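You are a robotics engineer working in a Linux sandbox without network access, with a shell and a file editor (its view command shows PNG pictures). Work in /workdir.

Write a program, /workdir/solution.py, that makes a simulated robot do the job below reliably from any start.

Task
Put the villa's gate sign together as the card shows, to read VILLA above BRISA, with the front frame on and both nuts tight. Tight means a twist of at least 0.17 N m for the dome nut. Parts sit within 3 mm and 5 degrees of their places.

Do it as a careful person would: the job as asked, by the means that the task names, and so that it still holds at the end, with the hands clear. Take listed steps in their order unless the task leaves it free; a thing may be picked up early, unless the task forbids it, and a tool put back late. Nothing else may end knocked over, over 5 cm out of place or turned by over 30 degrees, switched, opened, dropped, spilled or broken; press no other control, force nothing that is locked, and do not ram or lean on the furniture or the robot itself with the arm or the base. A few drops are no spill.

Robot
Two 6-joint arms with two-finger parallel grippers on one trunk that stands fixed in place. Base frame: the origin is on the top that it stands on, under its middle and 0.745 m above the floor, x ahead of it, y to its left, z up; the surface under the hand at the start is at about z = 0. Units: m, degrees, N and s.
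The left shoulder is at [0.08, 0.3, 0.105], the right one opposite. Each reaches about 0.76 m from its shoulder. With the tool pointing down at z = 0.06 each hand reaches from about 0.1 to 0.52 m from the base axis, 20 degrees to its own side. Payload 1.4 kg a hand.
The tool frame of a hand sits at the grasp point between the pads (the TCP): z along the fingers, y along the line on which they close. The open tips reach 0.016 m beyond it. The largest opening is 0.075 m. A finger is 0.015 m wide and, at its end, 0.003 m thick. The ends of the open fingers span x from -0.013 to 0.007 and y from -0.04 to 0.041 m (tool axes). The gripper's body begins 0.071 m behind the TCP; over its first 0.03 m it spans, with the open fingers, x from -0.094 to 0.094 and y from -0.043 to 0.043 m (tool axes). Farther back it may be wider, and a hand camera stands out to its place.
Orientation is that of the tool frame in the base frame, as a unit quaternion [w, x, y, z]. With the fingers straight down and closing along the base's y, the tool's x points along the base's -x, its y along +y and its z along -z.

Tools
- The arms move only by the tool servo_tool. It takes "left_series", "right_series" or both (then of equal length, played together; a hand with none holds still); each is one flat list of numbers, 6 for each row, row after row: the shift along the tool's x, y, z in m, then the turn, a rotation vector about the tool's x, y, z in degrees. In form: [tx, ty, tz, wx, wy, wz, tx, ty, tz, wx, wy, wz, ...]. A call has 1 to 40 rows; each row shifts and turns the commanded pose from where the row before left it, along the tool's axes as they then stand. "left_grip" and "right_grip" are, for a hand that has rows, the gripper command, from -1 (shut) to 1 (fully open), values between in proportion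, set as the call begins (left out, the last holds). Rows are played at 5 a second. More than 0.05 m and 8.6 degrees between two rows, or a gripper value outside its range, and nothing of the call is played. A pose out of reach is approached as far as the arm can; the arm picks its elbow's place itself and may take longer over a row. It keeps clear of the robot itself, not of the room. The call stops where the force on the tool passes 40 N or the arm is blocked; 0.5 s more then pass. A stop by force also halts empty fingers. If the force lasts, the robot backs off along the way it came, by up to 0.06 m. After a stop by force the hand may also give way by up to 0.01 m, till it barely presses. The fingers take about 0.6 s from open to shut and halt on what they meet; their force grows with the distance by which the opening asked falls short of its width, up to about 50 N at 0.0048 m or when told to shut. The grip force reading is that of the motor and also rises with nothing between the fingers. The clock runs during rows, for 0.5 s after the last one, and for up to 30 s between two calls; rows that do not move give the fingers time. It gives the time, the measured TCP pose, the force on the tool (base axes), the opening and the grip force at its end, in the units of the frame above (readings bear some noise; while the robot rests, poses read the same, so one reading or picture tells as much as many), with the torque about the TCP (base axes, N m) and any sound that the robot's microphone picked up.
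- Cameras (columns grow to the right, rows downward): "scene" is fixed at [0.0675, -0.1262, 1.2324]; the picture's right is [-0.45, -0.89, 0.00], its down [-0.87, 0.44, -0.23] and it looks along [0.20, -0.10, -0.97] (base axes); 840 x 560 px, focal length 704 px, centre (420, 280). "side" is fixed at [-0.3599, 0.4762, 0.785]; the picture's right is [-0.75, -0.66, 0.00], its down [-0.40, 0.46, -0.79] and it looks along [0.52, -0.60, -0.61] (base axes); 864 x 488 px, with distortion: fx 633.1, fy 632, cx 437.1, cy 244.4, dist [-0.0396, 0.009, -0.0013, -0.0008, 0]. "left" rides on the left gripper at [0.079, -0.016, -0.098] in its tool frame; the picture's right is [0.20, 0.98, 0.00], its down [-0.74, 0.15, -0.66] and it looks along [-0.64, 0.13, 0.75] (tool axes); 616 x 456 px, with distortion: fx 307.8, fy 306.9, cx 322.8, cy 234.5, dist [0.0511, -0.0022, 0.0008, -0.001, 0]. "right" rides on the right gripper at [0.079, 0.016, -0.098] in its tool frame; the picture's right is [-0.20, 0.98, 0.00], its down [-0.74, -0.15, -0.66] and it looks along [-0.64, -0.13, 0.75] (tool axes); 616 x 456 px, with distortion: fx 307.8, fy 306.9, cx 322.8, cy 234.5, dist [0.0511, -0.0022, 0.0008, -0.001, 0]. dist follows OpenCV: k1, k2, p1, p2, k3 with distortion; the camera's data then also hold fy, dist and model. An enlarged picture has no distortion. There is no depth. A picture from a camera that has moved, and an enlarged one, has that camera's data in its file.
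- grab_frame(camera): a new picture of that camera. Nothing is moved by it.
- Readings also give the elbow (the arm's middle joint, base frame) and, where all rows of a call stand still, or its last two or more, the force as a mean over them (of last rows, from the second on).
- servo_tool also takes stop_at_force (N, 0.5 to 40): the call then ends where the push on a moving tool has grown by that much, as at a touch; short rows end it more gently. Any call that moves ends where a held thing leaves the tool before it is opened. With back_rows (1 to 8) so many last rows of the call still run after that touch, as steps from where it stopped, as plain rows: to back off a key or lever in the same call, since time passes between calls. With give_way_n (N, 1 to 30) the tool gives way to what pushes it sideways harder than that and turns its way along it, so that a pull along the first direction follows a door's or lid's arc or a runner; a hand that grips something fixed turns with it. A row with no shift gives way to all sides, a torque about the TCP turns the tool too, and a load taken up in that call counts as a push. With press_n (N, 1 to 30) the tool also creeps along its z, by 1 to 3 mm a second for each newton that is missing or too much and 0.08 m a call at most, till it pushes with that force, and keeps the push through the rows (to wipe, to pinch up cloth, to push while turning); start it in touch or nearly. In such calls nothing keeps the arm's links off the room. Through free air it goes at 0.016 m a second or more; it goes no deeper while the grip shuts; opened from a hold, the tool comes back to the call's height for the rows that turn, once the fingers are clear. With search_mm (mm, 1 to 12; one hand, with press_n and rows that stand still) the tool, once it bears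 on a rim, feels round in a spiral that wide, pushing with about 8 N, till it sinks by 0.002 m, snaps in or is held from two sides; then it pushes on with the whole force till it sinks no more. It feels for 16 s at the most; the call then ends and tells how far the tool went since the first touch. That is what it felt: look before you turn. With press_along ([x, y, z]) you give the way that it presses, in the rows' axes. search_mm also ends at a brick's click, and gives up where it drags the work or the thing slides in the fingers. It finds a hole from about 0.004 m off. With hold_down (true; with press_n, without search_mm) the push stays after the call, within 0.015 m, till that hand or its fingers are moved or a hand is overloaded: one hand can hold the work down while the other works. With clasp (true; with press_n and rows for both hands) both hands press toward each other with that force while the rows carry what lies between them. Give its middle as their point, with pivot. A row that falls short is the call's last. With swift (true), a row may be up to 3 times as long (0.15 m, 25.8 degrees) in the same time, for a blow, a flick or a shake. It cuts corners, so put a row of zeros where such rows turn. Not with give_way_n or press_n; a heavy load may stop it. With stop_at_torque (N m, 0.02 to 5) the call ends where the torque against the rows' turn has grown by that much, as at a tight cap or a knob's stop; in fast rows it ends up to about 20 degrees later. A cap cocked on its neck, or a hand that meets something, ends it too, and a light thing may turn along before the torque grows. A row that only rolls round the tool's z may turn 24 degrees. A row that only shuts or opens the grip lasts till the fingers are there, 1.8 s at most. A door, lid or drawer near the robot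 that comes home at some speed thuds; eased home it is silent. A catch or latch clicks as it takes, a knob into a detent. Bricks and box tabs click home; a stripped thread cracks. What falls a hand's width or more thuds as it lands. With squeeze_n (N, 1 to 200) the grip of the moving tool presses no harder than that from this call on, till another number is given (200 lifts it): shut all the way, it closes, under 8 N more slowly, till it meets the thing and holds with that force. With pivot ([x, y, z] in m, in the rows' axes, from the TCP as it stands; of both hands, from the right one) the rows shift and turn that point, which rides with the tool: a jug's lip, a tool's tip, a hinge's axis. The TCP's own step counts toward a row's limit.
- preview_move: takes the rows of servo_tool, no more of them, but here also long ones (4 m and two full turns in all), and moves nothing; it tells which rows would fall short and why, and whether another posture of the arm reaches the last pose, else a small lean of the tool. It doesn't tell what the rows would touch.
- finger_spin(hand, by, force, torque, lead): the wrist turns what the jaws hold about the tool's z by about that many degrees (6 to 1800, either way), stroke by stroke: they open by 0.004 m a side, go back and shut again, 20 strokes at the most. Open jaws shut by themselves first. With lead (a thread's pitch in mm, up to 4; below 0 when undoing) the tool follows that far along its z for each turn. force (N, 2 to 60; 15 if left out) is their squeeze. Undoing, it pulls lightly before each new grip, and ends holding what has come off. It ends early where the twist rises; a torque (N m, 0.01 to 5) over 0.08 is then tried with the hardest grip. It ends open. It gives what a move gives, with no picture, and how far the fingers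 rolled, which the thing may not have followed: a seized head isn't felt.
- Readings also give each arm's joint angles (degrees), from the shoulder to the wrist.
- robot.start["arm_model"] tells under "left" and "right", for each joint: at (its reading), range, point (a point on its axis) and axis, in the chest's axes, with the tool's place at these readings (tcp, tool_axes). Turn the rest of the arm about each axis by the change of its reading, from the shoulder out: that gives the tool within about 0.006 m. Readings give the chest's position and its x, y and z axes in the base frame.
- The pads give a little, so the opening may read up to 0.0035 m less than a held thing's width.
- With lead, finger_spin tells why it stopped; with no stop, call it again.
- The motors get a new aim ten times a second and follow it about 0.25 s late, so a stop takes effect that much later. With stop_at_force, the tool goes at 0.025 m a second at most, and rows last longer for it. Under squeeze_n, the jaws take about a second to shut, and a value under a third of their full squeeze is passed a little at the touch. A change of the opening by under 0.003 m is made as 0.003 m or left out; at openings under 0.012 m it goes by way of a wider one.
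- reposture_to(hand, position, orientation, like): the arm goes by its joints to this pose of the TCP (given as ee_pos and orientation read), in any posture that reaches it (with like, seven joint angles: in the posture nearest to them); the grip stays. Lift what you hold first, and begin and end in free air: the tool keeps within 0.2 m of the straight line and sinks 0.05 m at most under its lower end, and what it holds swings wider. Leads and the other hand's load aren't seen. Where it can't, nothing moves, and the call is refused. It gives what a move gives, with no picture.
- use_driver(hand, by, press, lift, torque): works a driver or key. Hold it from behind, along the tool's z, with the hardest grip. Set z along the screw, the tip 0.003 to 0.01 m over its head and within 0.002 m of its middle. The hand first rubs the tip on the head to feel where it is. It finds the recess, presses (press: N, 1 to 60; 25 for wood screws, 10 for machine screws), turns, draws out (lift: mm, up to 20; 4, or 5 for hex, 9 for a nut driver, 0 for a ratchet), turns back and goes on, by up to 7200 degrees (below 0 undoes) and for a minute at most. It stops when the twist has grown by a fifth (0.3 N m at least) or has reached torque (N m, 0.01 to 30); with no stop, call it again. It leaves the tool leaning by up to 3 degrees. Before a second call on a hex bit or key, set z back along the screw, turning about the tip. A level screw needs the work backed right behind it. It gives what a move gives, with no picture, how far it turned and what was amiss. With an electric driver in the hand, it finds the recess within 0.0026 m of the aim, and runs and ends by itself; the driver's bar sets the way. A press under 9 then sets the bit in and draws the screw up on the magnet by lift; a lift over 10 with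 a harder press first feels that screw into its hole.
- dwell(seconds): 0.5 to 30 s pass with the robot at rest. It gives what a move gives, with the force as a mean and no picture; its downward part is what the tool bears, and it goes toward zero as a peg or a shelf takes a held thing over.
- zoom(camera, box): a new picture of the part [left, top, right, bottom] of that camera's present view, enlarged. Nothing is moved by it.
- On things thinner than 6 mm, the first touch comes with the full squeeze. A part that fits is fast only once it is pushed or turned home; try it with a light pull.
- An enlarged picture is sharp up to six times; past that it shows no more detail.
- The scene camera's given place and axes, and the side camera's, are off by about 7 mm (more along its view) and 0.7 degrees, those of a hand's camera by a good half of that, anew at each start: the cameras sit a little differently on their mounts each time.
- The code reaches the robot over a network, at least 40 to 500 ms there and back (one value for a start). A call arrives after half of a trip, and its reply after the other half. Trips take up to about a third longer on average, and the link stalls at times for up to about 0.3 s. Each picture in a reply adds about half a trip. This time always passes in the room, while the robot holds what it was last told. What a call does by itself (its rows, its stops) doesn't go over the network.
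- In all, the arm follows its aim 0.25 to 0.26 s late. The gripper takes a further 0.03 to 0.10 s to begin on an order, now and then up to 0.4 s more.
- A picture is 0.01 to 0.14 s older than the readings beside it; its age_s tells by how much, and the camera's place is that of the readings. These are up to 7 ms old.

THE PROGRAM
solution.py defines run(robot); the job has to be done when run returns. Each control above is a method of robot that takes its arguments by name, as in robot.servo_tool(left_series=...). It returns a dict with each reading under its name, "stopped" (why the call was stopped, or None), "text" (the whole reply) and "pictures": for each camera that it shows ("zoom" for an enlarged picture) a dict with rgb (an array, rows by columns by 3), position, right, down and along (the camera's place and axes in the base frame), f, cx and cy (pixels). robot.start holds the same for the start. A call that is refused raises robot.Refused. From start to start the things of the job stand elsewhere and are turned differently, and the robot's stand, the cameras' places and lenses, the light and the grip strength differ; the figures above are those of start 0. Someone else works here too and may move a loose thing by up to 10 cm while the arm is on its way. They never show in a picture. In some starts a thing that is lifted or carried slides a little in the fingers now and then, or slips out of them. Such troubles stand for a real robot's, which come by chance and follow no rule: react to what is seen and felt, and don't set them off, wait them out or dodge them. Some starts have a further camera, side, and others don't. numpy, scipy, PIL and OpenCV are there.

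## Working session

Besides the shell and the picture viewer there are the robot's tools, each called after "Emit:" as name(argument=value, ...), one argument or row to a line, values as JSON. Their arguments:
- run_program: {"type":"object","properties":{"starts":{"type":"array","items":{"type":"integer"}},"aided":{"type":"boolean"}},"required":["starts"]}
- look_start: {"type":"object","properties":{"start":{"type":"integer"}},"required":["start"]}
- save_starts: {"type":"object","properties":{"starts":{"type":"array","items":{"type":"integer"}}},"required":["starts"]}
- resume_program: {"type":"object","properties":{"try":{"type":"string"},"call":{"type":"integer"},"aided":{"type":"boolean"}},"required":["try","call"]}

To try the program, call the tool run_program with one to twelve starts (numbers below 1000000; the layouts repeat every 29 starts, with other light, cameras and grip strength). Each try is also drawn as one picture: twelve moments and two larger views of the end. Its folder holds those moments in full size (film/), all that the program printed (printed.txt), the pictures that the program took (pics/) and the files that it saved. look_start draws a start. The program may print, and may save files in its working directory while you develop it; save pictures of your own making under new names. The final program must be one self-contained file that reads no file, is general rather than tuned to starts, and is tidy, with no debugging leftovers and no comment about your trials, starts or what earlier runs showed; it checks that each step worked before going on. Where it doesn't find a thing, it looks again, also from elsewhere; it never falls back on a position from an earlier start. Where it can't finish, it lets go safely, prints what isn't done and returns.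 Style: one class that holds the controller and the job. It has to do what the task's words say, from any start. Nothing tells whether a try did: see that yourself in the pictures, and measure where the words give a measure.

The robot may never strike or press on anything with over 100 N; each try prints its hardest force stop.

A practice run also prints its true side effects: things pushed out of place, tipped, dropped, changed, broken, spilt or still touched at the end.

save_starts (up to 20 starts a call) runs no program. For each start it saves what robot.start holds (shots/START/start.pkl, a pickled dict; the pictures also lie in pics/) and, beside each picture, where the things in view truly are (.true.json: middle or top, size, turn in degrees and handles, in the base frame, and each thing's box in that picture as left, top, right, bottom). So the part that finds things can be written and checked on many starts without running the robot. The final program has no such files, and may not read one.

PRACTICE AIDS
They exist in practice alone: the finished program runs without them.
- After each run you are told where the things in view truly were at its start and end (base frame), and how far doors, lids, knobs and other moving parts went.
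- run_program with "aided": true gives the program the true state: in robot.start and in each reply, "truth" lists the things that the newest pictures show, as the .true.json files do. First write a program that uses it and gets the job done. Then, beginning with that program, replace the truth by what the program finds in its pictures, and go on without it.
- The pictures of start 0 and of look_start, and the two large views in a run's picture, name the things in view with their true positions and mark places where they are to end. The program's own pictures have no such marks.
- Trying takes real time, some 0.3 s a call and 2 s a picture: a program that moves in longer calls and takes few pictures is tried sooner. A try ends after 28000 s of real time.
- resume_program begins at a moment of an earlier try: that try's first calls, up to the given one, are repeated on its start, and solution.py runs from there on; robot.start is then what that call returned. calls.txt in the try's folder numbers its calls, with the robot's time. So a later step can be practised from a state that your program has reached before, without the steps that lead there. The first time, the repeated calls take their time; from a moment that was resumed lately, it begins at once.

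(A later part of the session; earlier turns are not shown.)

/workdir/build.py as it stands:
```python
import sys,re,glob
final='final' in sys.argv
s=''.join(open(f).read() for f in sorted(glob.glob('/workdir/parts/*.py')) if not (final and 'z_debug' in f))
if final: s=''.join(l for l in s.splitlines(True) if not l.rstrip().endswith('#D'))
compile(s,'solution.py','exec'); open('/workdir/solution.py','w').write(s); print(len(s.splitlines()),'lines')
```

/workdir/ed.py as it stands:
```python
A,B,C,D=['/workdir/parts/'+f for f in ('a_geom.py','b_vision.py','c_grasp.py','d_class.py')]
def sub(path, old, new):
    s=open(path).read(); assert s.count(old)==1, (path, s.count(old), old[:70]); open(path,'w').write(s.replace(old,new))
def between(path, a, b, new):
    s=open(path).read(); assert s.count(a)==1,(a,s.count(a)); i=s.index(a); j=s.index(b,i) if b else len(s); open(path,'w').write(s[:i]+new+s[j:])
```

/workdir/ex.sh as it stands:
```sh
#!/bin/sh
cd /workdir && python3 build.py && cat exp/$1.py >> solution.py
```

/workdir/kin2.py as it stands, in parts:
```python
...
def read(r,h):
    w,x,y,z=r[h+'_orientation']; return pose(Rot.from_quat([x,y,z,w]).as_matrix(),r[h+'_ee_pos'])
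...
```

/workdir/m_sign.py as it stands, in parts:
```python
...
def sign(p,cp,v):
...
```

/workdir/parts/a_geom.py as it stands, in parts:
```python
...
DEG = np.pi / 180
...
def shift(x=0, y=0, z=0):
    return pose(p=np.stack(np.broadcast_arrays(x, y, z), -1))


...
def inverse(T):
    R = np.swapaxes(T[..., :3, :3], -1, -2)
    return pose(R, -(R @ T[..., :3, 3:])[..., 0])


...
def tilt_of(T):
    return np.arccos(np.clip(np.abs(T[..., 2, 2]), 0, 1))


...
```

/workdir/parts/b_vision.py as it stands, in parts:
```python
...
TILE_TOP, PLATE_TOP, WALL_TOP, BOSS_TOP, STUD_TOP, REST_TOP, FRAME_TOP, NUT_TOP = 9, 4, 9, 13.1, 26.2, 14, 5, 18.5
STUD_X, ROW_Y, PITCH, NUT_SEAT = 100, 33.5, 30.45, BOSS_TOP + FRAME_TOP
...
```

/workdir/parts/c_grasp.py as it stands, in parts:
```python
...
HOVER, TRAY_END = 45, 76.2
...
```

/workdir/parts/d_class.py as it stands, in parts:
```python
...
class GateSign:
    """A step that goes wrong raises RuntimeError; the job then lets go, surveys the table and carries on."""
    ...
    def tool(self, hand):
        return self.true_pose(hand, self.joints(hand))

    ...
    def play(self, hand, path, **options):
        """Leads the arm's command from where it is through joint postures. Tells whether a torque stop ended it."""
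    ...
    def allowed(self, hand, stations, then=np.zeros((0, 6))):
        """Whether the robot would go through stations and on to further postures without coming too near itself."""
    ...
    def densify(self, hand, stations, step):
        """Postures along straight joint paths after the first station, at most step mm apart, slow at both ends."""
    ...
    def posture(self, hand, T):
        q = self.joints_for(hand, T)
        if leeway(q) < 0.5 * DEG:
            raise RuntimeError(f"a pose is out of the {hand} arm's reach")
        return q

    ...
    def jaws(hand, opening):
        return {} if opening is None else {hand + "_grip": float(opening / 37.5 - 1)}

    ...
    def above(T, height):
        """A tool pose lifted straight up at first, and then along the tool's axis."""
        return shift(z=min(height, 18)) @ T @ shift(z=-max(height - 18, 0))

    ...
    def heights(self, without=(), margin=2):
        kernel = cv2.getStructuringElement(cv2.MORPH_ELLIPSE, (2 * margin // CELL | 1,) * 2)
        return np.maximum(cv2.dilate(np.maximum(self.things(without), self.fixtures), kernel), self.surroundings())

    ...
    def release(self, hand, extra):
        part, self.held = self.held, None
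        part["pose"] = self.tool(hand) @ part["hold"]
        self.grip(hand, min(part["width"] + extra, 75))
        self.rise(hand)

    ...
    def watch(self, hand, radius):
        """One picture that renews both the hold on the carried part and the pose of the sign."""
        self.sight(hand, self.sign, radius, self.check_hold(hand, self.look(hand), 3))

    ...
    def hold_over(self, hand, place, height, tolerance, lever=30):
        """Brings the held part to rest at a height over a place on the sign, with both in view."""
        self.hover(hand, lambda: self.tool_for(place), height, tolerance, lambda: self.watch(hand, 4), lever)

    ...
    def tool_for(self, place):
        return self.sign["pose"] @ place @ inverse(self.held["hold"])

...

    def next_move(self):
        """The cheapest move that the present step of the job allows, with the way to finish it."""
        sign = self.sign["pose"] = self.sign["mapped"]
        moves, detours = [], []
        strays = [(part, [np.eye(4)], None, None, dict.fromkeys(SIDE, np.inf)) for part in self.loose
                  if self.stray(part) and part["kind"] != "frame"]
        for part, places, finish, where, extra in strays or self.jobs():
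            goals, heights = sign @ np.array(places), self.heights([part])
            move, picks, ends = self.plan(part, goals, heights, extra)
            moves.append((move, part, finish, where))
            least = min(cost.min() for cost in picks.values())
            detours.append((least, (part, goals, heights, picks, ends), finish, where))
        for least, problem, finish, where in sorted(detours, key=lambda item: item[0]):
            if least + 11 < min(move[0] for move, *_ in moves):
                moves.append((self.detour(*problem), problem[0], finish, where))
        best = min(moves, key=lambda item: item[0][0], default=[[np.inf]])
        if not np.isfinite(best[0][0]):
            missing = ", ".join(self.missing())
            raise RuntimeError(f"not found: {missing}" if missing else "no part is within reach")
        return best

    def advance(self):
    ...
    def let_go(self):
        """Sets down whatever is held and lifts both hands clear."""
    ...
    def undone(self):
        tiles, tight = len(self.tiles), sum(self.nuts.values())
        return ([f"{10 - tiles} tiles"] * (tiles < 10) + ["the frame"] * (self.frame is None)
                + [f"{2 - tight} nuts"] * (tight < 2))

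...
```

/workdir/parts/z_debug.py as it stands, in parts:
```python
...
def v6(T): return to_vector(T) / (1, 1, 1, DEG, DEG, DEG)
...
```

```bash
cd /workdir; d=runs/043_start26; grep "drop\|== \|SETBACK\|seen tile on sign\|missing" $d/trace.txt | grep -v "missing {}" | cut -c1-150 | awk '{print}' | head -120
```

```text
56 90s == tile A at [ 341. -426.    0.  178.] right cost 0.9 grasp 58 0.0 to (1, 4)
64 98s SETBACK the tile is not where it was
82 108s == tile A at [ 415. -453.    0.  175.] right cost 1.1 grasp 58 0.0 to (1, 4)
95 136s drop 1 A at [ 58.37 -34.4   58.1 ] tilt 1
96 138s SETBACK dropped
120 165s == tile A at [ 296. -217.    4.  -90.] right cost 60.4 grasp 58 0.0 to [225.  -5. -30.]
142 200s == tile A at [224.  -4.   0. -30.] right cost 0.9 grasp 58 0.0 to (0, 4)
166 234s == tile B at [255. 100.   0.  32.] left cost 2.3 grasp 58 0.4 to (1, 0)
182 265s drop 2 B at [-158.64  -44.28   75.46] tilt 3
183 266s SETBACK dropped
207 294s == tile B at [287.   3.   0. -37.] right cost 1.0 grasp 58 0.0 to (1, 0)
222 320s drop 3 B at [-58.16 -35.56  53.82] tilt 1
223 322s SETBACK dropped
247 348s == tile B at [295. -98.   4. -89.] right cost 60.0 grasp 58 0.4 to [ 225.   -5. -120.]
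271 387s == tile B at [ 224.   -4.    0. -120.] right cost 1.6 grasp 58 0.4 to (1, 0)
286 403s drop 4 B at [-79.46 -51.93  56.39] tilt 1
287 405s SETBACK dropped
310 431s == tile B at [279. -70.   4. -99.] right cost 59.6 grasp 58 0.0 to [225.  -5. 150.]
332 469s == tile B at [225.  -5.   0. 150.] right cost 2.0 grasp 58 0.4 to (1, 0)
358 502s == tile L at [ 549. -238.    0.  132.] right cost 3.0 grasp 58 0.4 to (0, 3)
378 532s drop 5 L at [38.67 70.96 71.3 ] tilt 4
379 533s SETBACK dropped
400 558s == tile L at [ 416. -183.    4. -162.] right cost 1.1 grasp 58 0.0 to (0, 3)
426 596s == tile R at [ 195. -409.    0.  -56.] right cost 6.6 grasp 58 1.8 to (1, 1)
439 615s drop 6 R at [122.5  -33.27  43.82] tilt 6
440 616s SETBACK dropped
454 623s == tile R at [ 298. -278.    2.  -79.] right cost 4.7 grasp 58 1.8 to (1, 1)
468 652s drop 7 R at [ 78.37 -29.91  53.79] tilt 7
469 653s SETBACK dropped
484 663s == tile R at [ 301. -236.    4.  -83.] right cost 60.7 grasp 30 0.5 to [ 225.   -5. -120.]
504 703s == tile R at [ 225.   -4.    0. -120.] right cost 1.0 grasp 58 0.0 to (1, 1)
517 719s drop 8 R at [-106.29  -76.3    52.13] tilt 0
518 720s SETBACK dropped
539 747s == tile R at [ 255.  -53.    2. -105.] right cost 1.6 grasp 58 0.4 to (1, 1)
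565 784s == tile I at [ 322. -346.    0.   64.] right cost 1.0 grasp 58 0.0 to (1, 2)
580 809s drop 9 I at [ 87.85 -34.9   53.55] tilt 1
581 810s SETBACK dropped
602 834s == tile I at [ 294. -259.    3.  149.] right cost 60.2 grasp 58 0.0 to [225.  -5. 150.]
622 868s == tile I at [225.  -6.   0. 150.] right cost 1.8 grasp 58 0.4 to (1, 2)
635 885s drop 10 I at [  5.31 -34.73  56.27] tilt 1
636 886s SETBACK dropped
650 896s [394] seen tile on sign I [ 293.29 -161.03   12.44   -3.91    2.63  -84.56] share 0.97 95 letter 0.97 0.75
658 912s == tile I at [ 295. -162.    4.  -85.] right cost 60.4 grasp 58 0.4 to [225.  -5. 150.]
678 950s == tile I at [226.  -7.   0. 150.] right cost 1.9 grasp 58 0.4 to (1, 2)
691 966s drop 11 I at [-12.83 -43.25  58.87] tilt 2
692 967s SETBACK dropped
706 977s [424] seen tile on sign I [ 226.21 -181.59    7.77    0.18    0.01  153.32] share 0.41 40 letter -0.03 0.00
707 977s [425] seen tile on sign I [ 287.86 -149.48   15.32    9.51   14.12 -108.85] share 0.93 91 letter 0.97 0.75
709 977s == tile I at [ 290. -151.    8. -109.] right cost 59.7 grasp 58 0.0 to [225.  -5. 150.]
727 1017s == tile I at [224.  -4.   0. 150.] right cost 3.0 grasp 58 0.4 to (1, 2)
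740 1039s drop 12 I at [-44.75 -94.31  51.23] tilt 9
741 1040s SETBACK dropped
754 1048s == tile I at [ 207. -225.    0.  -27.] right cost 6.0 grasp 58 1.8 to (1, 2)
778 1089s == tile S at [426. 127.   0. -66.] left cost 9.3 grasp 58 4.0 to (1, 3)
793 1119s drop 13 S at [-53.65  33.62  61.98] tilt 1
794 1120s SETBACK dropped
807 1131s == tile S at [ 367. -105.    4.  -84.] right cost 60.5 grasp 30 0.5 to [ 225.   -5. -120.]
825 1168s == tile S at [ 224.   -4.    0. -120.] right cost 1.0 grasp 58 0.0 to (1, 3)
851 1202s == tile A at [414.  15.   0. -38.] right cost 2.4 grasp 58 0.4 to (1, 4)
874 1234s drop 14 A at [ 46.2  -29.52  61.72] tilt 1
875 1235s SETBACK dropped
895 1261s [547] seen tile on sign V [ 211.32  -67.58   19.09    0.07   -0.15 -154.98] share 0.39 38 letter -0.01 0.07
902 1271s [549] seen tile on sign A [ 297.59 -211.61   12.47   14.01    9.08  -79.87] share 0.94 92 letter 0.92 0.58
902 1271s == tile A at [ 299. -212.    8.  -79.] right cost 60.4 grasp 58 0.4 to [225.  -5.  60.]
924 1310s == tile A at [224.  -4.   0.  61.] right cost 1.3 grasp 58 0.0 to (1, 4)
937 1327s drop 15 A at [ 60.32 -35.33  57.16] tilt 1
938 1328s SETBACK dropped
948 1336s [574] seen tile on sign A [ 292.38 -215.28    9.94   -3.1     2.96  -89.95] share 0.95 93 letter 0.91 0.59
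956 1352s == tile A at [ 294. -216.    4.  -90.] right cost 60.4 grasp 58 0.4 to [ 225.   -5. -120.]
978 1389s == tile A at [ 224.   -5.    0. -120.] right cost 1.7 grasp 58 0.4 to (1, 4)
1002 1418s == tile L at [104. -21.   0. 137.] right cost 10.2 grasp 30 0.5 to [225.  -5. 150.]
1004 1418s == tile L at [104. -21.   0. 137.] right cost 10.4 grasp 30 0.9 to [225.  -5. 150.]
1006 1418s == tile L at [104. -21.   0. 137.] right cost 10.9 grasp 30 0.9 to [ 225.   -5. -120.]
1008 1418s == tile L at [104. -21.   0. 137.] right cost 13.5 grasp 58 4.0 to (0, 2)
1023 1443s drop 16 L at [-49.51 -56.33  48.  ] tilt 14
1024 1444s SETBACK dropped
1034 1453s == tile L at [ 275. -112.   13. -128.] right cost 59.7 grasp 58 0.0 to [225.  -5. 150.]
1052 1490s == tile L at [225.  -5.   0. 150.] right cost 1.0 grasp 58 0.0 to (0, 2)
1076 1520s == tile I at [ 235. -113.    0.   25.] right cost 3.4 grasp 58 0.4 to (0, 1)
1091 1541s drop 17 I at [-30.91  30.19  57.67] tilt 1
1092 1542s SETBACK dropped
1099 1550s [670] seen tile on sign I [ 359.52 -125.88    8.29   -3.16    2.79  -90.6 ] share 0.98 96 letter 0.97 0.74
1101 1550s SETBACK no part is within reach
1106 1550s [678] seen tile on sign I [ 359.47 -125.86    8.42   -3.16    2.8   -90.6 ] share 0.98 96 letter 0.97 0.74
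1108 1550s SETBACK no part is within reach
1113 1550s [686] seen tile on sign I [ 359.48 -125.86    8.4    -3.13    2.79  -90.6 ] share 0.99 97 letter 0.97 0.74
1115 1550s SETBACK no part is within reach
1120 1550s [694] seen tile on sign I [ 359.51 -125.87    8.31   -3.14    2.83  -90.6 ] share 0.97 95 letter 0.97 0.74
1128 1582s SETBACK no part is within reach
1137 1592s [703] seen tile on sign I [ 359.54 -125.89    8.23   -3.12    2.78  -90.6 ] share 0.98 96 letter 0.97 0.74
1145 1607s SETBACK no part is within reach
1154 1617s [712] seen tile on sign I [ 359.53 -125.89    8.25   -3.2     2.76  -90.59] share 0.97 95 letter 0.97 0.74
1162 1631s SETBACK no part is within reach
1171 1641s [721] seen tile on sign I [ 359.53 -125.87    8.26   -3.07    2.81  -90.59] share 0.95 93 letter 0.97 0.74
1179 1656s SETBACK no part is within reach
1188 1666s [730] seen tile on sign I [ 359.52 -125.88    8.29   -3.13    2.8   -90.59] share 1.00 98 letter 0.97 0.74
1190 1666s SETBACK no part is within reach
1195 1666s [738] seen tile on sign I [ 359.51 -125.88    8.31   -3.16    2.79  -90.6 ] share 0.97 95 letter 0.97 0.74
1203 1685s SETBACK no part is within reach
1212 1694s [747] seen tile on sign I [ 359.53 -125.88    8.26   -3.16    2.83  -90.6 ] share 0.99 97 letter 0.97 0.74
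1220 1709s SETBACK no part is within reach
1229 1719s [756] seen tile on sign I [ 359.53 -125.88    8.25   -3.11    2.8   -90.6 ] share 0.98 96 letter 0.97 0.74
1237 1734s SETBACK no part is within reach
1246 1744s [765] seen tile on sign I [ 359.63 -125.94    7.92   -3.21    2.71  -90.59] share 0.99 97 letter 0.97 0.74
1254 1758s SETBACK no part is within reach
1263 1768s [774] seen tile on sign I [ 359.48 -125.87    8.39   -3.18    2.78  -90.6 ] share 0.96 94 letter 0.97 0.74
1271 1782s SETBACK no part is within reach
1280 1792s [783] seen tile on sign I [ 359.6  -125.93    8.02   -3.18    2.73  -90.6 ] share 0.97 95 letter 0.97 0.74
1282 1792s SETBACK no part is within reach
1287 1792s [791] seen tile on sign I [ 359.53 -125.88    8.24   -3.14    2.73  -90.58] share 0.95 93 letter 0.97 0.74
1295 1812s SETBACK no part is within reach
1304 1822s [800] seen tile on sign I [ 359.58 -125.91    8.1    -3.15    2.75  -90.59] share 0.99 97 letter 0.97 0.74
1312 1836s SETBACK no part is within reach
1321 1846s [809] seen tile on sign I [ 359.47 -125.85    8.44   -3.16    2.84  -90.6 ] share 0.96 94 letter 0.97 0.74
1329 1861s SETBACK no part is within reach
1338 1871s [818] seen tile on sign I [ 359.54 -125.89    8.23   -3.14    2.75  -90.59] share 0.98 96 letter 0.97 0.74
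1346 1886s SETBACK no part is within reach
1355 1895s [827] seen tile on sign I [ 359.48 -125.85    8.42   -3.13    2.89  -90.61] share 0.97 95 letter 0.97 0.74
1357 1895s SETBACK no part is within reach
1362 1895s [835] seen tile on sign I [ 359.5  -125.86    8.33   -3.17    2.88  -90.61] share 0.95 93 letter 0.97 0.74
```

```bash
cd /workdir; cat > /tmp/e.py <<'E'
from ed import *
sub(D,'''    def next_move(self):
        """The cheapest move that the present step of the job allows, with the way to finish it."""''',
'''    def next_move(self, cramped=False):
        """The cheapest move that the present step of the job allows, with the way to finish it.

        Where no move leaves the hand room to spare, a cramped one is tried: the soft arm just stops on what it meets.
        """''')
sub(D,'''            goals, heights = sign @ np.array(places), self.heights([part])
''','''            goals, heights = sign @ np.array(places), self.heights([part], 0 if cramped else 2)
            heights -= np.minimum(0.3 * heights, 4 * cramped)
''')
sub(D,'''        if not np.isfinite(best[0][0]):
            missing = ", ".join(self.missing())
            raise RuntimeError(f"not found: {missing}" if missing else "no part is within reach")
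        return best
''','''        if np.isfinite(best[0][0]):
            return best
        if not cramped:
            return self.next_move(True)
        missing = ", ".join(self.missing())
        raise RuntimeError(f"not found: {missing}" if missing else "no part is within reach")
''')
E
export PYTHONPATH=.:$PYTHONPATH; python3 /tmp/e.py
cat > exp/x17.py <<'E'

def run(robot):
    g = GateSign(robot); del g.survey
    rng = np.random.default_rng(int(open('/workdir/seed.txt').read()))
    carry, count = g.carry, [0]
    def drop(hand, place, height=HOVER):
        if g.held['kind'] != 'nut' or count[0] >= 5 + 5 * len(g.nuts): return carry(hand, place, height)
        count[0] += 1
        g.sign["pose"] = g.sign["mapped"]
        goal = g.posture(hand, g.above(g.tool_for(place), height))
        routes = g.routes(hand, goal); route = next((r for r in routes if g.allowed(hand, r)), routes[0])
        path = g.densify(hand, [g.aim[hand], *route], 24)
        k = int(np.clip(len(path) * rng.uniform(0.2, 1.0), 1, len(path) - 1))
        g.play(hand, path[:k])
        T = g.tool(hand) @ g.held['hold']
        text = f"drop {count[0]} at {v6(inverse(g.sign['pose']) @ T)[:3]} tilt {tilt_of(T) / DEG:.0f}"
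        print(text); g.note(text)
        with suppress(RuntimeError): g.play(hand, path[k:k + 3], **g.jaws(hand, 75))
        g.held = None
        raise RuntimeError('dropped')
    g.carry = drop
    surveyed, n = False, 0
    while g.undone() and n < 80:
        n += 1
        try:
            (g.advance if surveyed else g.survey)(); surveyed = True
        except RuntimeError as e:
            if 'dropped' not in str(e): print('Setback', e)
            g.note(f'SETBACK {e}'); surveyed = False; g.let_go()
            if 'not found' in str(e) or 'within reach' in str(e):
                n += 25
    print('undone', g.undone())
E
./ex.sh x17; ls runs/043_start26/state1*.pkl | sed -n 1,8p; echo "/workdir/runs/043_start26 1101" > resume.txt
```

```text
1838 lines
runs/043_start26/state1002.pkl
runs/043_start26/state1004.pkl
runs/043_start26/state1006.pkl
runs/043_start26/state1008.pkl
runs/043_start26/state1034.pkl
runs/043_start26/state1052.pkl
runs/043_start26/state1076.pkl
runs/043_start26/state1101.pkl
```

Emit:
resume_program(
  try="043_start26",
  call=1101,
)

```text
start 26: the program ran to its end; ended at 3889 s after 1510 calls; force stops 0; side effects: none; picture: runs/044_start26/film.png
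truly, at the start (base frame, m): letter tile middle [0.149, -0.478, 0.005], turned -57.0 degrees; letter tile middle [0.198, -0.219, 0.005], turned -26.0 degrees; letter tile middle [0.538, -0.23, 0.005], turned 132.0 degrees; letter tile middle [0.095, -0.016, 0.005], turned 137.0 degrees; letter tile middle [0.332, -0.418, 0.005], turned 178.0 degrees; letter tile middle [0.245, 0.106, 0.005], turned 32.0 degrees; letter tile middle [0.187, -0.402, 0.005], turned -56.0 degrees; letter tile middle [0.313, -0.339, 0.005], turned 64.0 degrees; letter tile middle [0.415, 0.133, 0.005], turned -66.0 degrees; letter tile middle [0.402, 0.021, 0.005], turned -37.0 degrees; front frame middle [0.511, -0.405, 0.017], turned -91.0 degrees; dome nut middle [0.524, -0.089, 0.009], turned 174.0 degrees; dome nut middle [0.339, 0.017, 0.009], turned 143.0 degrees; clay flower pot middle [0.435, 0.35, 0.043], turned -90.0 degrees; frame rest middle [0.511, -0.405, 0.007], turned -91.0 degrees; sign back middle [0.334, -0.15, 0.013], turned -90.0 degrees
truly, at the end (base frame, m): letter tile middle [0.303, 0.181, 0.005], turned -30.0 degrees; letter tile middle [0.336, -0.357, 0.005], turned 180.0 degrees; letter tile middle [0.359, -0.197, 0.004], turned -158.0 degrees; letter tile middle [0.095, -0.016, 0.005], turned 137.0 degrees; letter tile middle [0.313, -0.15, 0.019], turned -118.0 degrees; letter tile middle [0.287, -0.088, 0.021], turned 173.0 degrees; letter tile middle [0.328, -0.278, 0.005], turned -86.0 degrees; letter tile middle [0.251, -0.034, 0.005], turned 164.0 degrees; letter tile middle [0.202, -0.045, 0.009], turned -103.0 degrees; letter tile middle [0.404, 0.025, 0.005], turned -35.0 degrees; front frame middle [0.511, -0.405, 0.017], turned -91.0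 degrees; dome nut middle [0.524, -0.089, 0.009], turned 174.0 degrees; dome nut middle [0.344, 0.066, 0.009], turned 94.0 degrees
Setback the right arm was stopped: right hand out of reach, approached as far as the arm can
Setback the fingers do not get down to the tile
Setback something lies where the table was bare
Setback the sign is not where it was
Setback the sign is not where it was
Setback the sign is not where it was
Setback the sign is not where it was
Setback the sign is not where it was
Setback the sign is not where it was
Setback the sign is not where it was
Setback the sign is not where it was
Setback the sign is not where it was
Setback the sign is not where it was
Setback the sign is not where it was
Setback the sign is not where it was
Setback the sign is not where it was
Setback the sign is not where it was
Setback the sign is not where it was
Setback the sign is not where it was
Setback the sign is not where it was
Setback the sign is not where it was
Setback the sign is not where it was
Setback the sign is not where it was
Setback the sign is not where it was
Setback the sign is not where it was
Setback the sign is not where it was
Setback the sign is not where it was
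Setback the sign is not where it was
Setback the sign is not where it was
Setback the sign is not where it was
Setback the sign is not where it was
Setback the sign is not where it was
Setback something lies where the table was bare
Setback something lies where the table was bare
Setback the sign is not where it was
Setback the sign is not where it was
Setback the sign is not where it was
Setback the sign is not where it was
undone ['2 tiles', 'the frame', '2 nuts']
```

View /workdir/runs/044_start26/film.png

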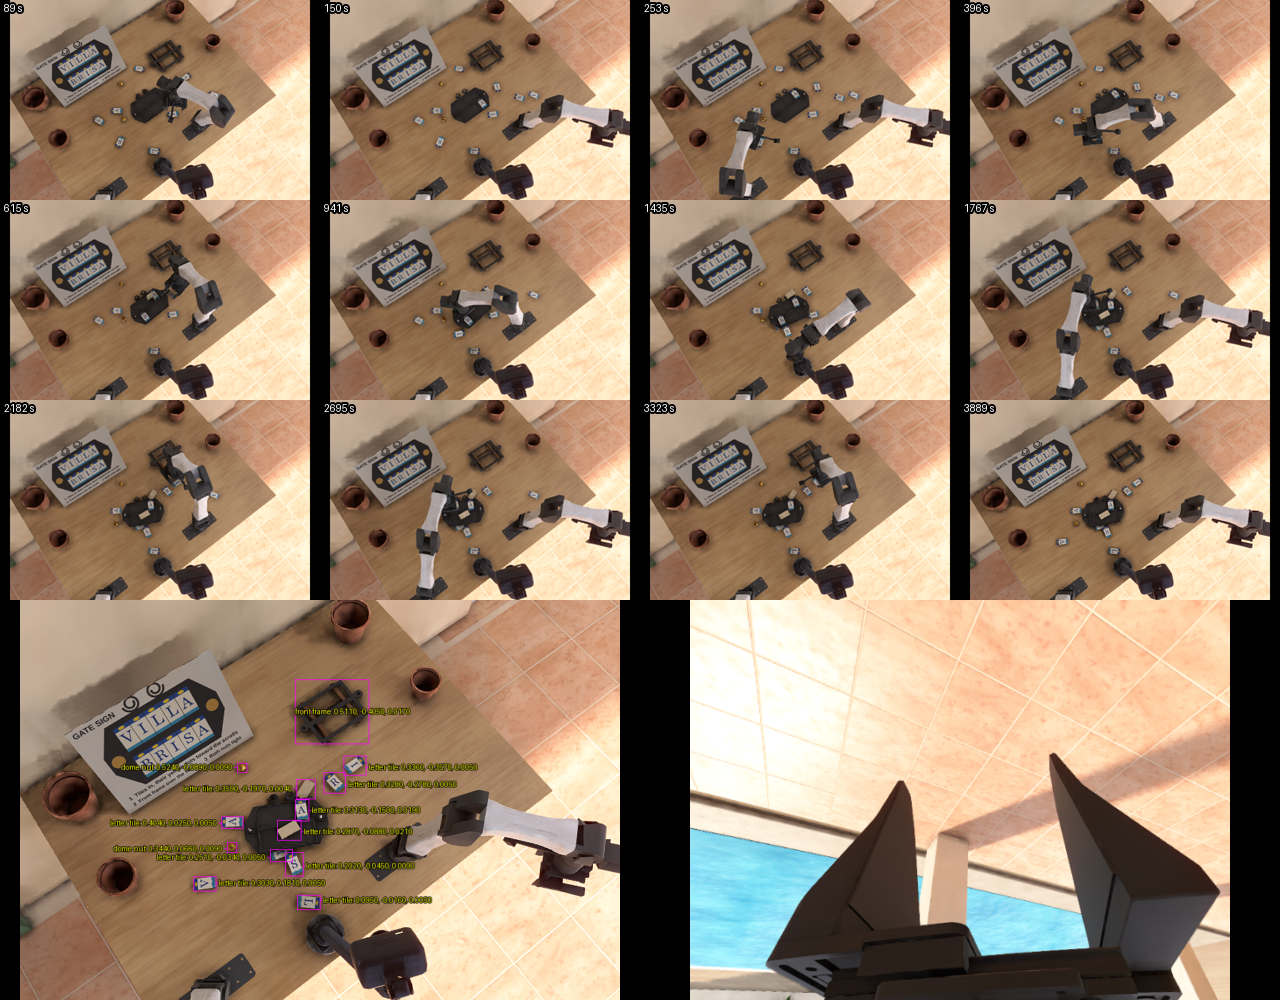

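```bash
cd /workdir; head -30 runs/044_start26/trace.txt | cut -c1-190; sed -n '1,3p;54,58p;1099,1104p' runs/043_start26/calls.txt | cut -c1-120; echo; sed -n '1,3p;54,58p;1099,1104p' runs/044_start26/calls.txt | cut -c1-120
```

```text
1103 1496s spots sign [(0.67, 530, -415), (0.63, 230, 80), (0.49, 305, -130), (0.44, 70, -300)]
1104 1496s [674] seen sign None [ 309.89 -129.99   -0.7     0.45    0.84   78.16] share 0.14 57 letter 1.00 1.00
1105 1496s [675] seen sign None [ 527.12 -413.2     5.33    0.03   -0.51   88.63] share 0.23 93 letter 1.00 1.00
1106 1496s [676] seen sign None [231.82  77.33 -15.77   0.26   0.49 -59.24] share 0.11 45 letter 1.00 1.00
1107 1496s [677] seen sign None [ 304.7  -127.73    4.9    -0.19    0.66  -97.27] share 0.10 41 letter 1.00 1.00
1108 1496s [678] seen sign None [  71.69 -306.34  -18.26   -0.24    0.4  -114.76] share 0.06 25 letter 1.00 1.00
1109 1496s [679] seen sign None [ 20.07 -10.69  12.95   0.02   0.07  23.03] share 0.05 20 letter 1.00 1.00
1109 1496s spots sign with tiles [(0.36, 155, 235), (0.35, 525, -415), (0.32, 15, 355), (0.32, 75, 60)]
1110 1496s [680] seen sign with tiles None [ 330.36 -153.15    1.84   -0.11    0.09  -89.54] share 0.08 34 letter 1.00 1.00
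1111 1496s [681] seen sign with tiles None [155.47 234.96   4.81  -0.59   0.03 125.88] share 0.08 31 letter 1.00 1.00
1112 1496s [682] seen sign with tiles None [ 526.   -419.04   -0.53    0.17   -0.12  -96.08] share 0.13 54 letter 1.00 1.00
1112 1496s spots frame on rest [(0.61, 520, -400), (0.34, 232, 84), (0.32, 48, -288), (0.29, 516, -536)]
1113 1496s [683] seen frame on rest None [ 519.83 -412.38   19.38    0.24   -0.19  -91.64] share 0.53 165 letter 1.00 1.00
1113 1496s spots tile [(0.78, 338, -285), (0.78, 412, 15), (0.72, 158, -485), (0.53, 105, -20)]
1114 1496s [684] seen tile R [ 336.56 -283.84    3.28   -0.25   -0.41  -86.49] share 0.99 97 letter 0.93 0.20
1115 1496s [685] seen tile A [412.82  15.03   2.15  -0.22  -0.34 -37.65] share 0.98 96 letter 0.92 0.59
1116 1496s [686] seen tile V [ 156.49 -483.63    2.54   -0.03   -0.46  -57.03] share 0.98 96 letter 0.92 0.63
1117 1496s [687] seen tile L [104.26 -20.58   0.2   -0.15   0.05 136.51] share 0.87 85 letter 0.94 0.23
1118 1496s [688] seen tile A [ 319.33 -188.47   12.28   -2.62    3.01 -103.3 ] share 0.94 92 letter 0.91 0.59
1119 1496s [689] seen tile V [ 382.79 -280.42    5.09   -0.07    0.05   93.6 ] share 0.41 40 letter -0.01 0.04
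1119 1496s spots tile on sign [(0.59, 335, -281), (0.54, 320, -189), (0.4, 380, -281), (0.29, 387, -31)]
1120 1496s [690] seen tile on sign R [ 336.4  -283.71    3.79   -0.27   -0.34  -86.49] share 0.99 97 letter 0.93 0.20
1121 1496s [691] seen tile on sign A [ 319.55 -188.58   11.59   -2.39    2.96 -103.24] share 0.94 92 letter 0.91 0.59
1122 1496s [692] seen tile on sign V [ 382.15 -280.11    6.63    0.09    0.91   93.47] share 0.41 40 letter -0.01 0.01
1122 1496s spots nut [(0.68, 352, 18), (0.63, 534, -96), (0.4, 240, -94), (0.34, 630, 254)]
1123 1496s upright 0.76 52 toppled 0.57 52 tilt 146 hole 0.06
1123 1496s [693] seen nut None [352.97  16.74   0.01  -0.     0.    -0.  ] share 0.76 52 letter 1.00 1.00
1124 1496s upright 0.82 56 toppled 0.72 66 tilt 134 hole 0.00
1124 1496s [694] seen nut None [536.03 -96.15   0.01  -0.     0.     0.  ] share 0.82 56 letter 1.00 1.00
1124 1496s routes left [75.  0. 90. 83. 90.  0.] worst 0
1 0.2 s preview_move
2 7.2 s servo_tool
3 7.3 s zoom
54 88.7 s servo_tool
55 88.8 s zoom
56 89.7 s servo_tool
57 90.0 s preview_move
58 90.2 s preview_move
1099 1553.7 s zoom
1100 1554.0 s zoom
1101 1555.1 s zoom
1102 1556.3 s zoom
1103 1557.0 s zoom
1104 1557.8 s zoom

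1 0.2 s preview_move
2 7.2 s servo_tool
3 7.3 s zoom
54 88.7 s servo_tool
55 88.8 s zoom
56 89.7 s servo_tool
57 90.0 s preview_move
58 90.2 s preview_move
1099 1494.0 s zoom
1100 1494.3 s zoom
1101 1495.4 s zoom
1102 1496.3 s servo_tool
1103 1496.4 s zoom
1104 1497.1 s zoom
```

```bash
cd /workdir
grep "== " runs/042_start26/trace.txt | cut -c1-110
cat > exp/x18.py <<'E'

def run(robot):
    g = GateSign(robot); del g.survey
    rng = np.random.default_rng(2)
    carry, count, offs = g.carry, [0], [(0, 3.5), (0, 6), (0, -4), (3, 9)]
    def drop(hand, place, height=HOVER):
        if g.held['kind'] == 'tile' and offs:
            x, y = offs.pop(0)
            carry(hand, place)
            toward = -np.sign(place[1, 3]); slot = np.round(place[0, 3] / PITCH) * PITCH
            place = shift(slot + x * np.sign(place[0, 3] - slot), place[1, 3] + toward * y, PLATE_TOP)
            g.hold_over(hand, place, 13, 1)
            print('drop tile', x, y); g.note('drop tile')
            g.release(hand, 8)
            raise RuntimeError('dropped')
        if g.held['kind'] != 'nut' or count[0] >= 5 + 5 * len(g.nuts): return carry(hand, place, height)
        count[0] += 1
        g.sign["pose"] = g.sign["mapped"]
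        goal = g.posture(hand, g.above(g.tool_for(place), height))
        routes = g.routes(hand, goal); route = next((r for r in routes if g.allowed(hand, r)), routes[0])
        path = g.densify(hand, [g.aim[hand], *route], 24)
        k = int(np.clip(len(path) * rng.uniform(0.2, 1.0), 1, len(path) - 1))
        g.play(hand, path[:k])
        T = g.tool(hand) @ g.held['hold']
        text = f"drop {count[0]} at {v6(inverse(g.sign['pose']) @ T)[:3]} tilt {tilt_of(T) / DEG:.0f}"
        print(text); g.note(text)
        with suppress(RuntimeError): g.play(hand, path[k:k + 3], **g.jaws(hand, 75))
        g.held = None
        raise RuntimeError('dropped')
    g.carry = drop
    surveyed, n = False, 0
    while g.undone() and n < 110:
        n += 1
        try:
            (g.advance if surveyed else g.survey)(); surveyed = True
        except RuntimeError as e:
            if 'dropped' not in str(e): print('Setback', e); n += 3
            g.note(f'SETBACK {e}'); surveyed = False; g.let_go()
            if 'not found' in str(e) or 'within reach' in str(e) or 'sign is' in str(e):
                n += 25
    print('undone', g.undone())
E
./ex.sh x18; echo "/workdir/runs/042_start26 219" > resume.txt
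```

```text
55 89s == tile A at [ 341. -426.    0.  178.] right cost 0.9 grasp 58 0.0 to (1, 4)
86 130s == tile A at [414.  15.   0. -38.] right cost 1.7 grasp 58 0.0 to (0, 4)
110 160s == tile L at [ 549. -238.    0.  132.] right cost 3.0 grasp 58 0.4 to (0, 3)
141 204s == tile S at [426. 127.   0. -66.] left cost 9.3 grasp 58 4.0 to (1, 3)
168 250s == tile I at [ 322. -346.    0.   64.] right cost 1.0 grasp 58 0.0 to (1, 2)
195 298s == tile R at [ 195. -409.    0.  -56.] right cost 6.5 grasp 58 1.8 to (1, 1)
219 332s == tile B at [255. 100.   0.  32.] left cost 2.3 grasp 58 0.4 to (1, 0)
249 379s == tile L at [104. -21.   0. 137.] right cost 9.9 grasp 30 0.5 to [195. -65. 150.]
254 390s == tile L at [104. -21.   0. 137.] right cost 10.2 grasp 30 0.9 to [195. -65. 150.]
256 390s == tile L at [104. -21.   0. 137.] right cost 10.5 grasp 30 0.9 to [ 195.  -95. -120.]
258 390s == tile L at [104. -21.   0. 137.] right cost 13.3 grasp 58 4.0 to (0, 2)
287 435s == tile I at [ 207. -225.    0.  -27.] right cost 5.4 grasp 58 1.8 to (0, 1)
311 467s == tile V at [ 157. -485.    0.  -57.] right cost 7.0 grasp 58 1.8 to (0, 0)
337 503s == frame None at [ 522. -414.   14.  -92.] right cost 1.8 grasp 13.8 0.0 to [ 330. -156.  -90.]
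365 544s == nut None at [350.  11.   0.   0.] right cost 0.3 grasp 25.5 0.0 to 1
495 828s == nut None at [536. -96.   0.   0.] right cost 10.6 grasp 25.5 0.7 to [ 285.   -5. -120.]
519 870s == nut None at [ 284.   -4.    0. -120.] right cost 0.5 grasp 25.5 0.0 to -1
1838 lines
```

Emit:
resume_program(
  try="042_start26",
  call=219,
)

```text
start 26: the program ran to its end; ended at 2144 s after 1065 calls; force stops 0; side effects: none; picture: runs/045_start26/film.png
truly, at the start (base frame, m): letter tile middle [0.149, -0.478, 0.005], turned -57.0 degrees; letter tile middle [0.198, -0.219, 0.005], turned -26.0 degrees; letter tile middle [0.538, -0.23, 0.005], turned 132.0 degrees; letter tile middle [0.095, -0.016, 0.005], turned 137.0 degrees; letter tile middle [0.332, -0.418, 0.005], turned 178.0 degrees; letter tile middle [0.245, 0.106, 0.005], turned 32.0 degrees; letter tile middle [0.187, -0.402, 0.005], turned -56.0 degrees; letter tile middle [0.313, -0.339, 0.005], turned 64.0 degrees; letter tile middle [0.415, 0.133, 0.005], turned -66.0 degrees; letter tile middle [0.402, 0.021, 0.005], turned -37.0 degrees; front frame middle [0.511, -0.405, 0.017], turned -91.0 degrees; dome nut middle [0.524, -0.089, 0.009], turned 174.0 degrees; dome nut middle [0.339, 0.017, 0.009], turned 143.0 degrees; clay flower pot middle [0.435, 0.35, 0.043], turned -90.0 degrees; frame rest middle [0.511, -0.405, 0.007], turned -91.0 degrees; sign back middle [0.334, -0.15, 0.013], turned -90.0 degrees
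truly, at the end (base frame, m): letter tile middle [0.354, -0.09, 0.008], turned -90.0 degrees; letter tile middle [0.354, -0.121, 0.008], turned -91.0 degrees; letter tile middle [0.354, -0.182, 0.008], turned -90.0 degrees; letter tile middle [0.353, -0.152, 0.008], turned -90.0 degrees; letter tile middle [0.286, -0.211, 0.008], turned -90.0 degrees; letter tile middle [0.287, -0.09, 0.008], turned -90.0 degrees; letter tile middle [0.287, -0.121, 0.008], turned -90.0 degrees; letter tile middle [0.287, -0.151, 0.008], turned -90.0 degrees; letter tile middle [0.287, -0.181, 0.008], turned -90.0 degrees; letter tile middle [0.353, -0.212, 0.008], turned -90.0 degrees; front frame middle [0.32, -0.151, 0.015], turned -90.0 degrees; dome nut middle [0.321, -0.05, 0.027], turned 36.0 degrees; dome nut middle [0.319, -0.25, 0.027], turned 43.0 degrees; sign back middle [0.334, -0.15, 0.013], turned -90.0 degrees; sign card middle [0.688, 0.035, 0.133], turned -91.0 degrees; frame rest middle [0.511, -0.405, 0.007], turned -91.0 degrees
drop tile 0 3.5
drop tile 0 6
drop tile 0 -4
drop tile 3 9
Setback the right arm was stopped: stopped in row 6 (right hand): the held thing left the tool; the commanded pose is now the measured one
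Setback the right arm was stopped: stopped in row 15 (right hand): the held thing left the tool; the commanded pose is now the measured one
drop 1 at [-71.38  33.84  67.09] tilt 1
drop 2 at [-25.35 -66.9   62.95] tilt 1
Setback the right arm was stopped: stopped in row 10 (right hand): the held thing left the tool; the commanded pose is now the measured one
drop 3 at [64.85 -0.64 80.94] tilt 1
drop 4 at [-108.95  -65.79   52.11] tilt 1
drop 5 at [27.74 -4.61 72.33] tilt 0
drop 6 at [-81.42 -20.12  75.67] tilt 1
drop 7 at [-140.93  -84.89   47.97] tilt 1
drop 8 at [-136.09  -75.79   47.29] tilt 1
drop 9 at [-124.03  -51.93   57.06] tilt 1
drop 10 at [-76.8  -47.8   72.76] tilt 1
undone []
```

```bash
cd /workdir; grep "drop\|== \|SETBACK" runs/045_start26/trace.txt | cut -c1-105 | head -70; cat > /tmp/e.py <<'E'
from ed import *
import re
s=open(D).read().splitlines(True)
s=[l for l in s if not (l.rstrip().endswith('#D') and ('_v = self.look' in l or 'grip moved it' in l or l.strip().startswith('self.watch(hand, 4)') or 'before release' in l))]
open(D,'w').write(''.join(s))
E
export PYTHONPATH=.:$PYTHONPATH; python3 /tmp/e.py; rm -f resume.txt; python3 build.py; grep -n "#D" parts/d_class.py | grep -v "self.note\|self.trace" | cut -c1-140; mkdir -p keep/v7; cp parts/*.py keep/v7/
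```

```text
237 355s == tile B at [255. 100.   0.  32.] left cost 2.3 grasp 58 0.4 to (1, 0)
255 383s drop tile
257 387s SETBACK dropped
276 412s == tile B at [300. -96.   4. -88.] right cost 59.7 grasp 58 0.0 to [225.  -5. 150.]
296 448s == tile B at [225.  -5.   0. 150.] right cost 0.9 grasp 58 0.0 to (1, 0)
312 467s drop tile
314 471s SETBACK dropped
333 495s == tile B at [302. -95.   4. -90.] right cost 60.0 grasp 58 0.4 to [ 225.   -5. -120.]
355 531s == tile B at [ 225.   -4.    0. -120.] right cost 1.6 grasp 58 0.4 to (1, 0)
371 548s drop tile
373 552s SETBACK dropped
392 576s == tile B at [293. -96.   4. -91.] right cost 60.3 grasp 58 0.4 to [225.  -5. 150.]
412 612s == tile B at [226.  -6.   0. 150.] right cost 2.0 grasp 58 0.4 to (1, 0)
430 634s drop tile
432 638s SETBACK dropped
450 662s == tile B at [ 307. -100.    8.  -92.] left cost 59.8 grasp 58 0.0 to [225.  -5.  30.]
472 700s == tile B at [226.  -6.   0.  30.] left cost 4.7 grasp 58 1.8 to (1, 0)
509 747s == tile L at [104. -21.   0. 137.] right cost 9.9 grasp 30 0.5 to [195. -65. 150.]
514 758s == tile L at [104. -21.   0. 137.] right cost 10.2 grasp 30 0.9 to [195. -65. 150.]
516 758s == tile L at [104. -21.   0. 137.] right cost 10.5 grasp 30 0.9 to [ 195.  -95. -120.]
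518 758s == tile L at [104. -21.   0. 137.] right cost 13.4 grasp 58 4.0 to (0, 2)
546 802s == tile I at [ 207. -225.    0.  -27.] right cost 5.4 grasp 58 1.8 to (0, 1)
572 836s == tile V at [ 157. -485.    0.  -57.] right cost 7.1 grasp 58 1.8 to (0, 0)
598 872s == frame None at [ 522. -414.   14.  -92.] right cost 1.8 grasp 13.8 0.0 to [ 330. -156.  -90.]
611 891s SETBACK the right arm was stopped: stopped in row 6 (right hand): the held thing left the tool; 
619 900s == frame None at [ 510. -376.   14.  -91.] right cost 2.3 grasp 13.8 0.4 to [ 330. -157.   90.]
632 924s SETBACK the right arm was stopped: stopped in row 15 (right hand): the held thing left the tool;
639 931s == frame None at [ 430. -258.    7.  -19.] right cost 3.3 grasp 13.8 0.0 to [ 330. -157.  -90.]
664 969s == nut None at [350.  11.   0.   0.] right cost 0.3 grasp 25.5 0.0 to 1
679 993s drop 1 at [-71.38  33.84  67.09] tilt 1
680 994s SETBACK dropped
687 1005s == nut None at [364. -98.  13.  -0.] right cost 60.0 grasp 25.5 0.0 to [225.  -5.  30.]
714 1052s == nut None at [226.  -5.   0.  30.] right cost 0.1 grasp 25.5 0.0 to 1
730 1070s drop 2 at [-25.35 -66.9   62.95] tilt 1
731 1072s SETBACK dropped
737 1080s == nut None at [ 263. -132.   18.    0.] right cost 59.8 grasp 25.5 0.0 to [ 225.   -5. -150.]
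757 1118s == nut None at [ 223.   -4.    0. -150.] right cost 0.1 grasp 25.5 0.0 to 1
768 1131s SETBACK the right arm was stopped: stopped in row 10 (right hand): the held thing left the tool
775 1140s == nut None at [226.  -2.   0.   0.] right cost 0.1 grasp 25.5 0.0 to 1
792 1171s drop 3 at [64.85 -0.64 80.94] tilt 1
793 1172s SETBACK dropped
800 1182s == nut None at [ 329. -222.   18.   -0.] right cost 60.2 grasp 25.5 0.0 to [225.  -5.  30.]
820 1219s == nut None at [225.  -4.   0.  30.] right cost 0.1 grasp 25.5 0.0 to 1
834 1234s drop 4 at [-108.95  -65.79   52.11] tilt 1
835 1235s SETBACK dropped
842 1246s == nut None at [266. -49.   0.   0.] right cost 0.1 grasp 25.5 0.0 to 1
857 1273s drop 5 at [27.74 -4.61 72.33] tilt 0
858 1274s SETBACK dropped
865 1285s == nut None at [ 325. -186.   18.    0.] right cost 60.1 grasp 25.5 0.0 to [225.  -5.  30.]
885 1321s == nut None at [224.  -4.   0.  30.] right cost 0.1 grasp 25.5 0.0 to 1
911 1353s drop 2.62
1001 1587s == nut None at [536. -96.   0.  -0.] right cost 10.8 grasp 25.5 0.7 to [285.  -5.  60.]
1020 1619s == nut None at [286.  -6.   0.  60.] right cost 0.5 grasp 25.5 0.0 to -1
1034 1638s drop 6 at [-81.42 -20.12  75.67] tilt 1
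1035 1639s SETBACK dropped
1041 1650s == nut None at [312. -75.  18.  -0.] right cost 59.8 grasp 25.5 0.0 to [ 225.   -5. -120.]
1061 1687s == nut None at [ 224.   -4.    0. -120.] right cost 0.4 grasp 25.5 0.0 to -1
1075 1706s drop 7 at [-140.93  -84.89   47.97] tilt 1
1076 1708s SETBACK dropped
1082 1719s == nut None at [249. -15.   0.   0.] right cost 0.5 grasp 25.5 0.0 to -1
1099 1746s drop 8 at [-136.09  -75.79   47.29] tilt 1
1100 1748s SETBACK dropped
1106 1759s == nut None at [255. -24.   0.   0.] right cost 0.5 grasp 25.5 0.0 to -1
1121 1784s drop 9 at [-124.03  -51.93   57.06] tilt 1
1122 1786s SETBACK dropped
1128 1797s == nut None at [200. -26.   0.   0.] right cost 0.5 grasp 25.5 0.0 to -1
1143 1824s drop 10 at [-76.8  -47.8   72.76] tilt 1
1144 1825s SETBACK dropped
1150 1836s == nut None at [284. -80.  18.   0.] right cost 59.6 grasp 25.5 0.0 to [225.  -5.   0.]
1172 1873s == nut None at [225.  -4.   0.  -0.] right cost 0.5 grasp 25.5 0.0 to -1
1834 lines
43:        self.count = getattr(self, "count", 0) + 1  #D
44:        self.odd(reply)  #D
335:                model = self.model({"kind": kind, "tilt": tilt})  #D
```

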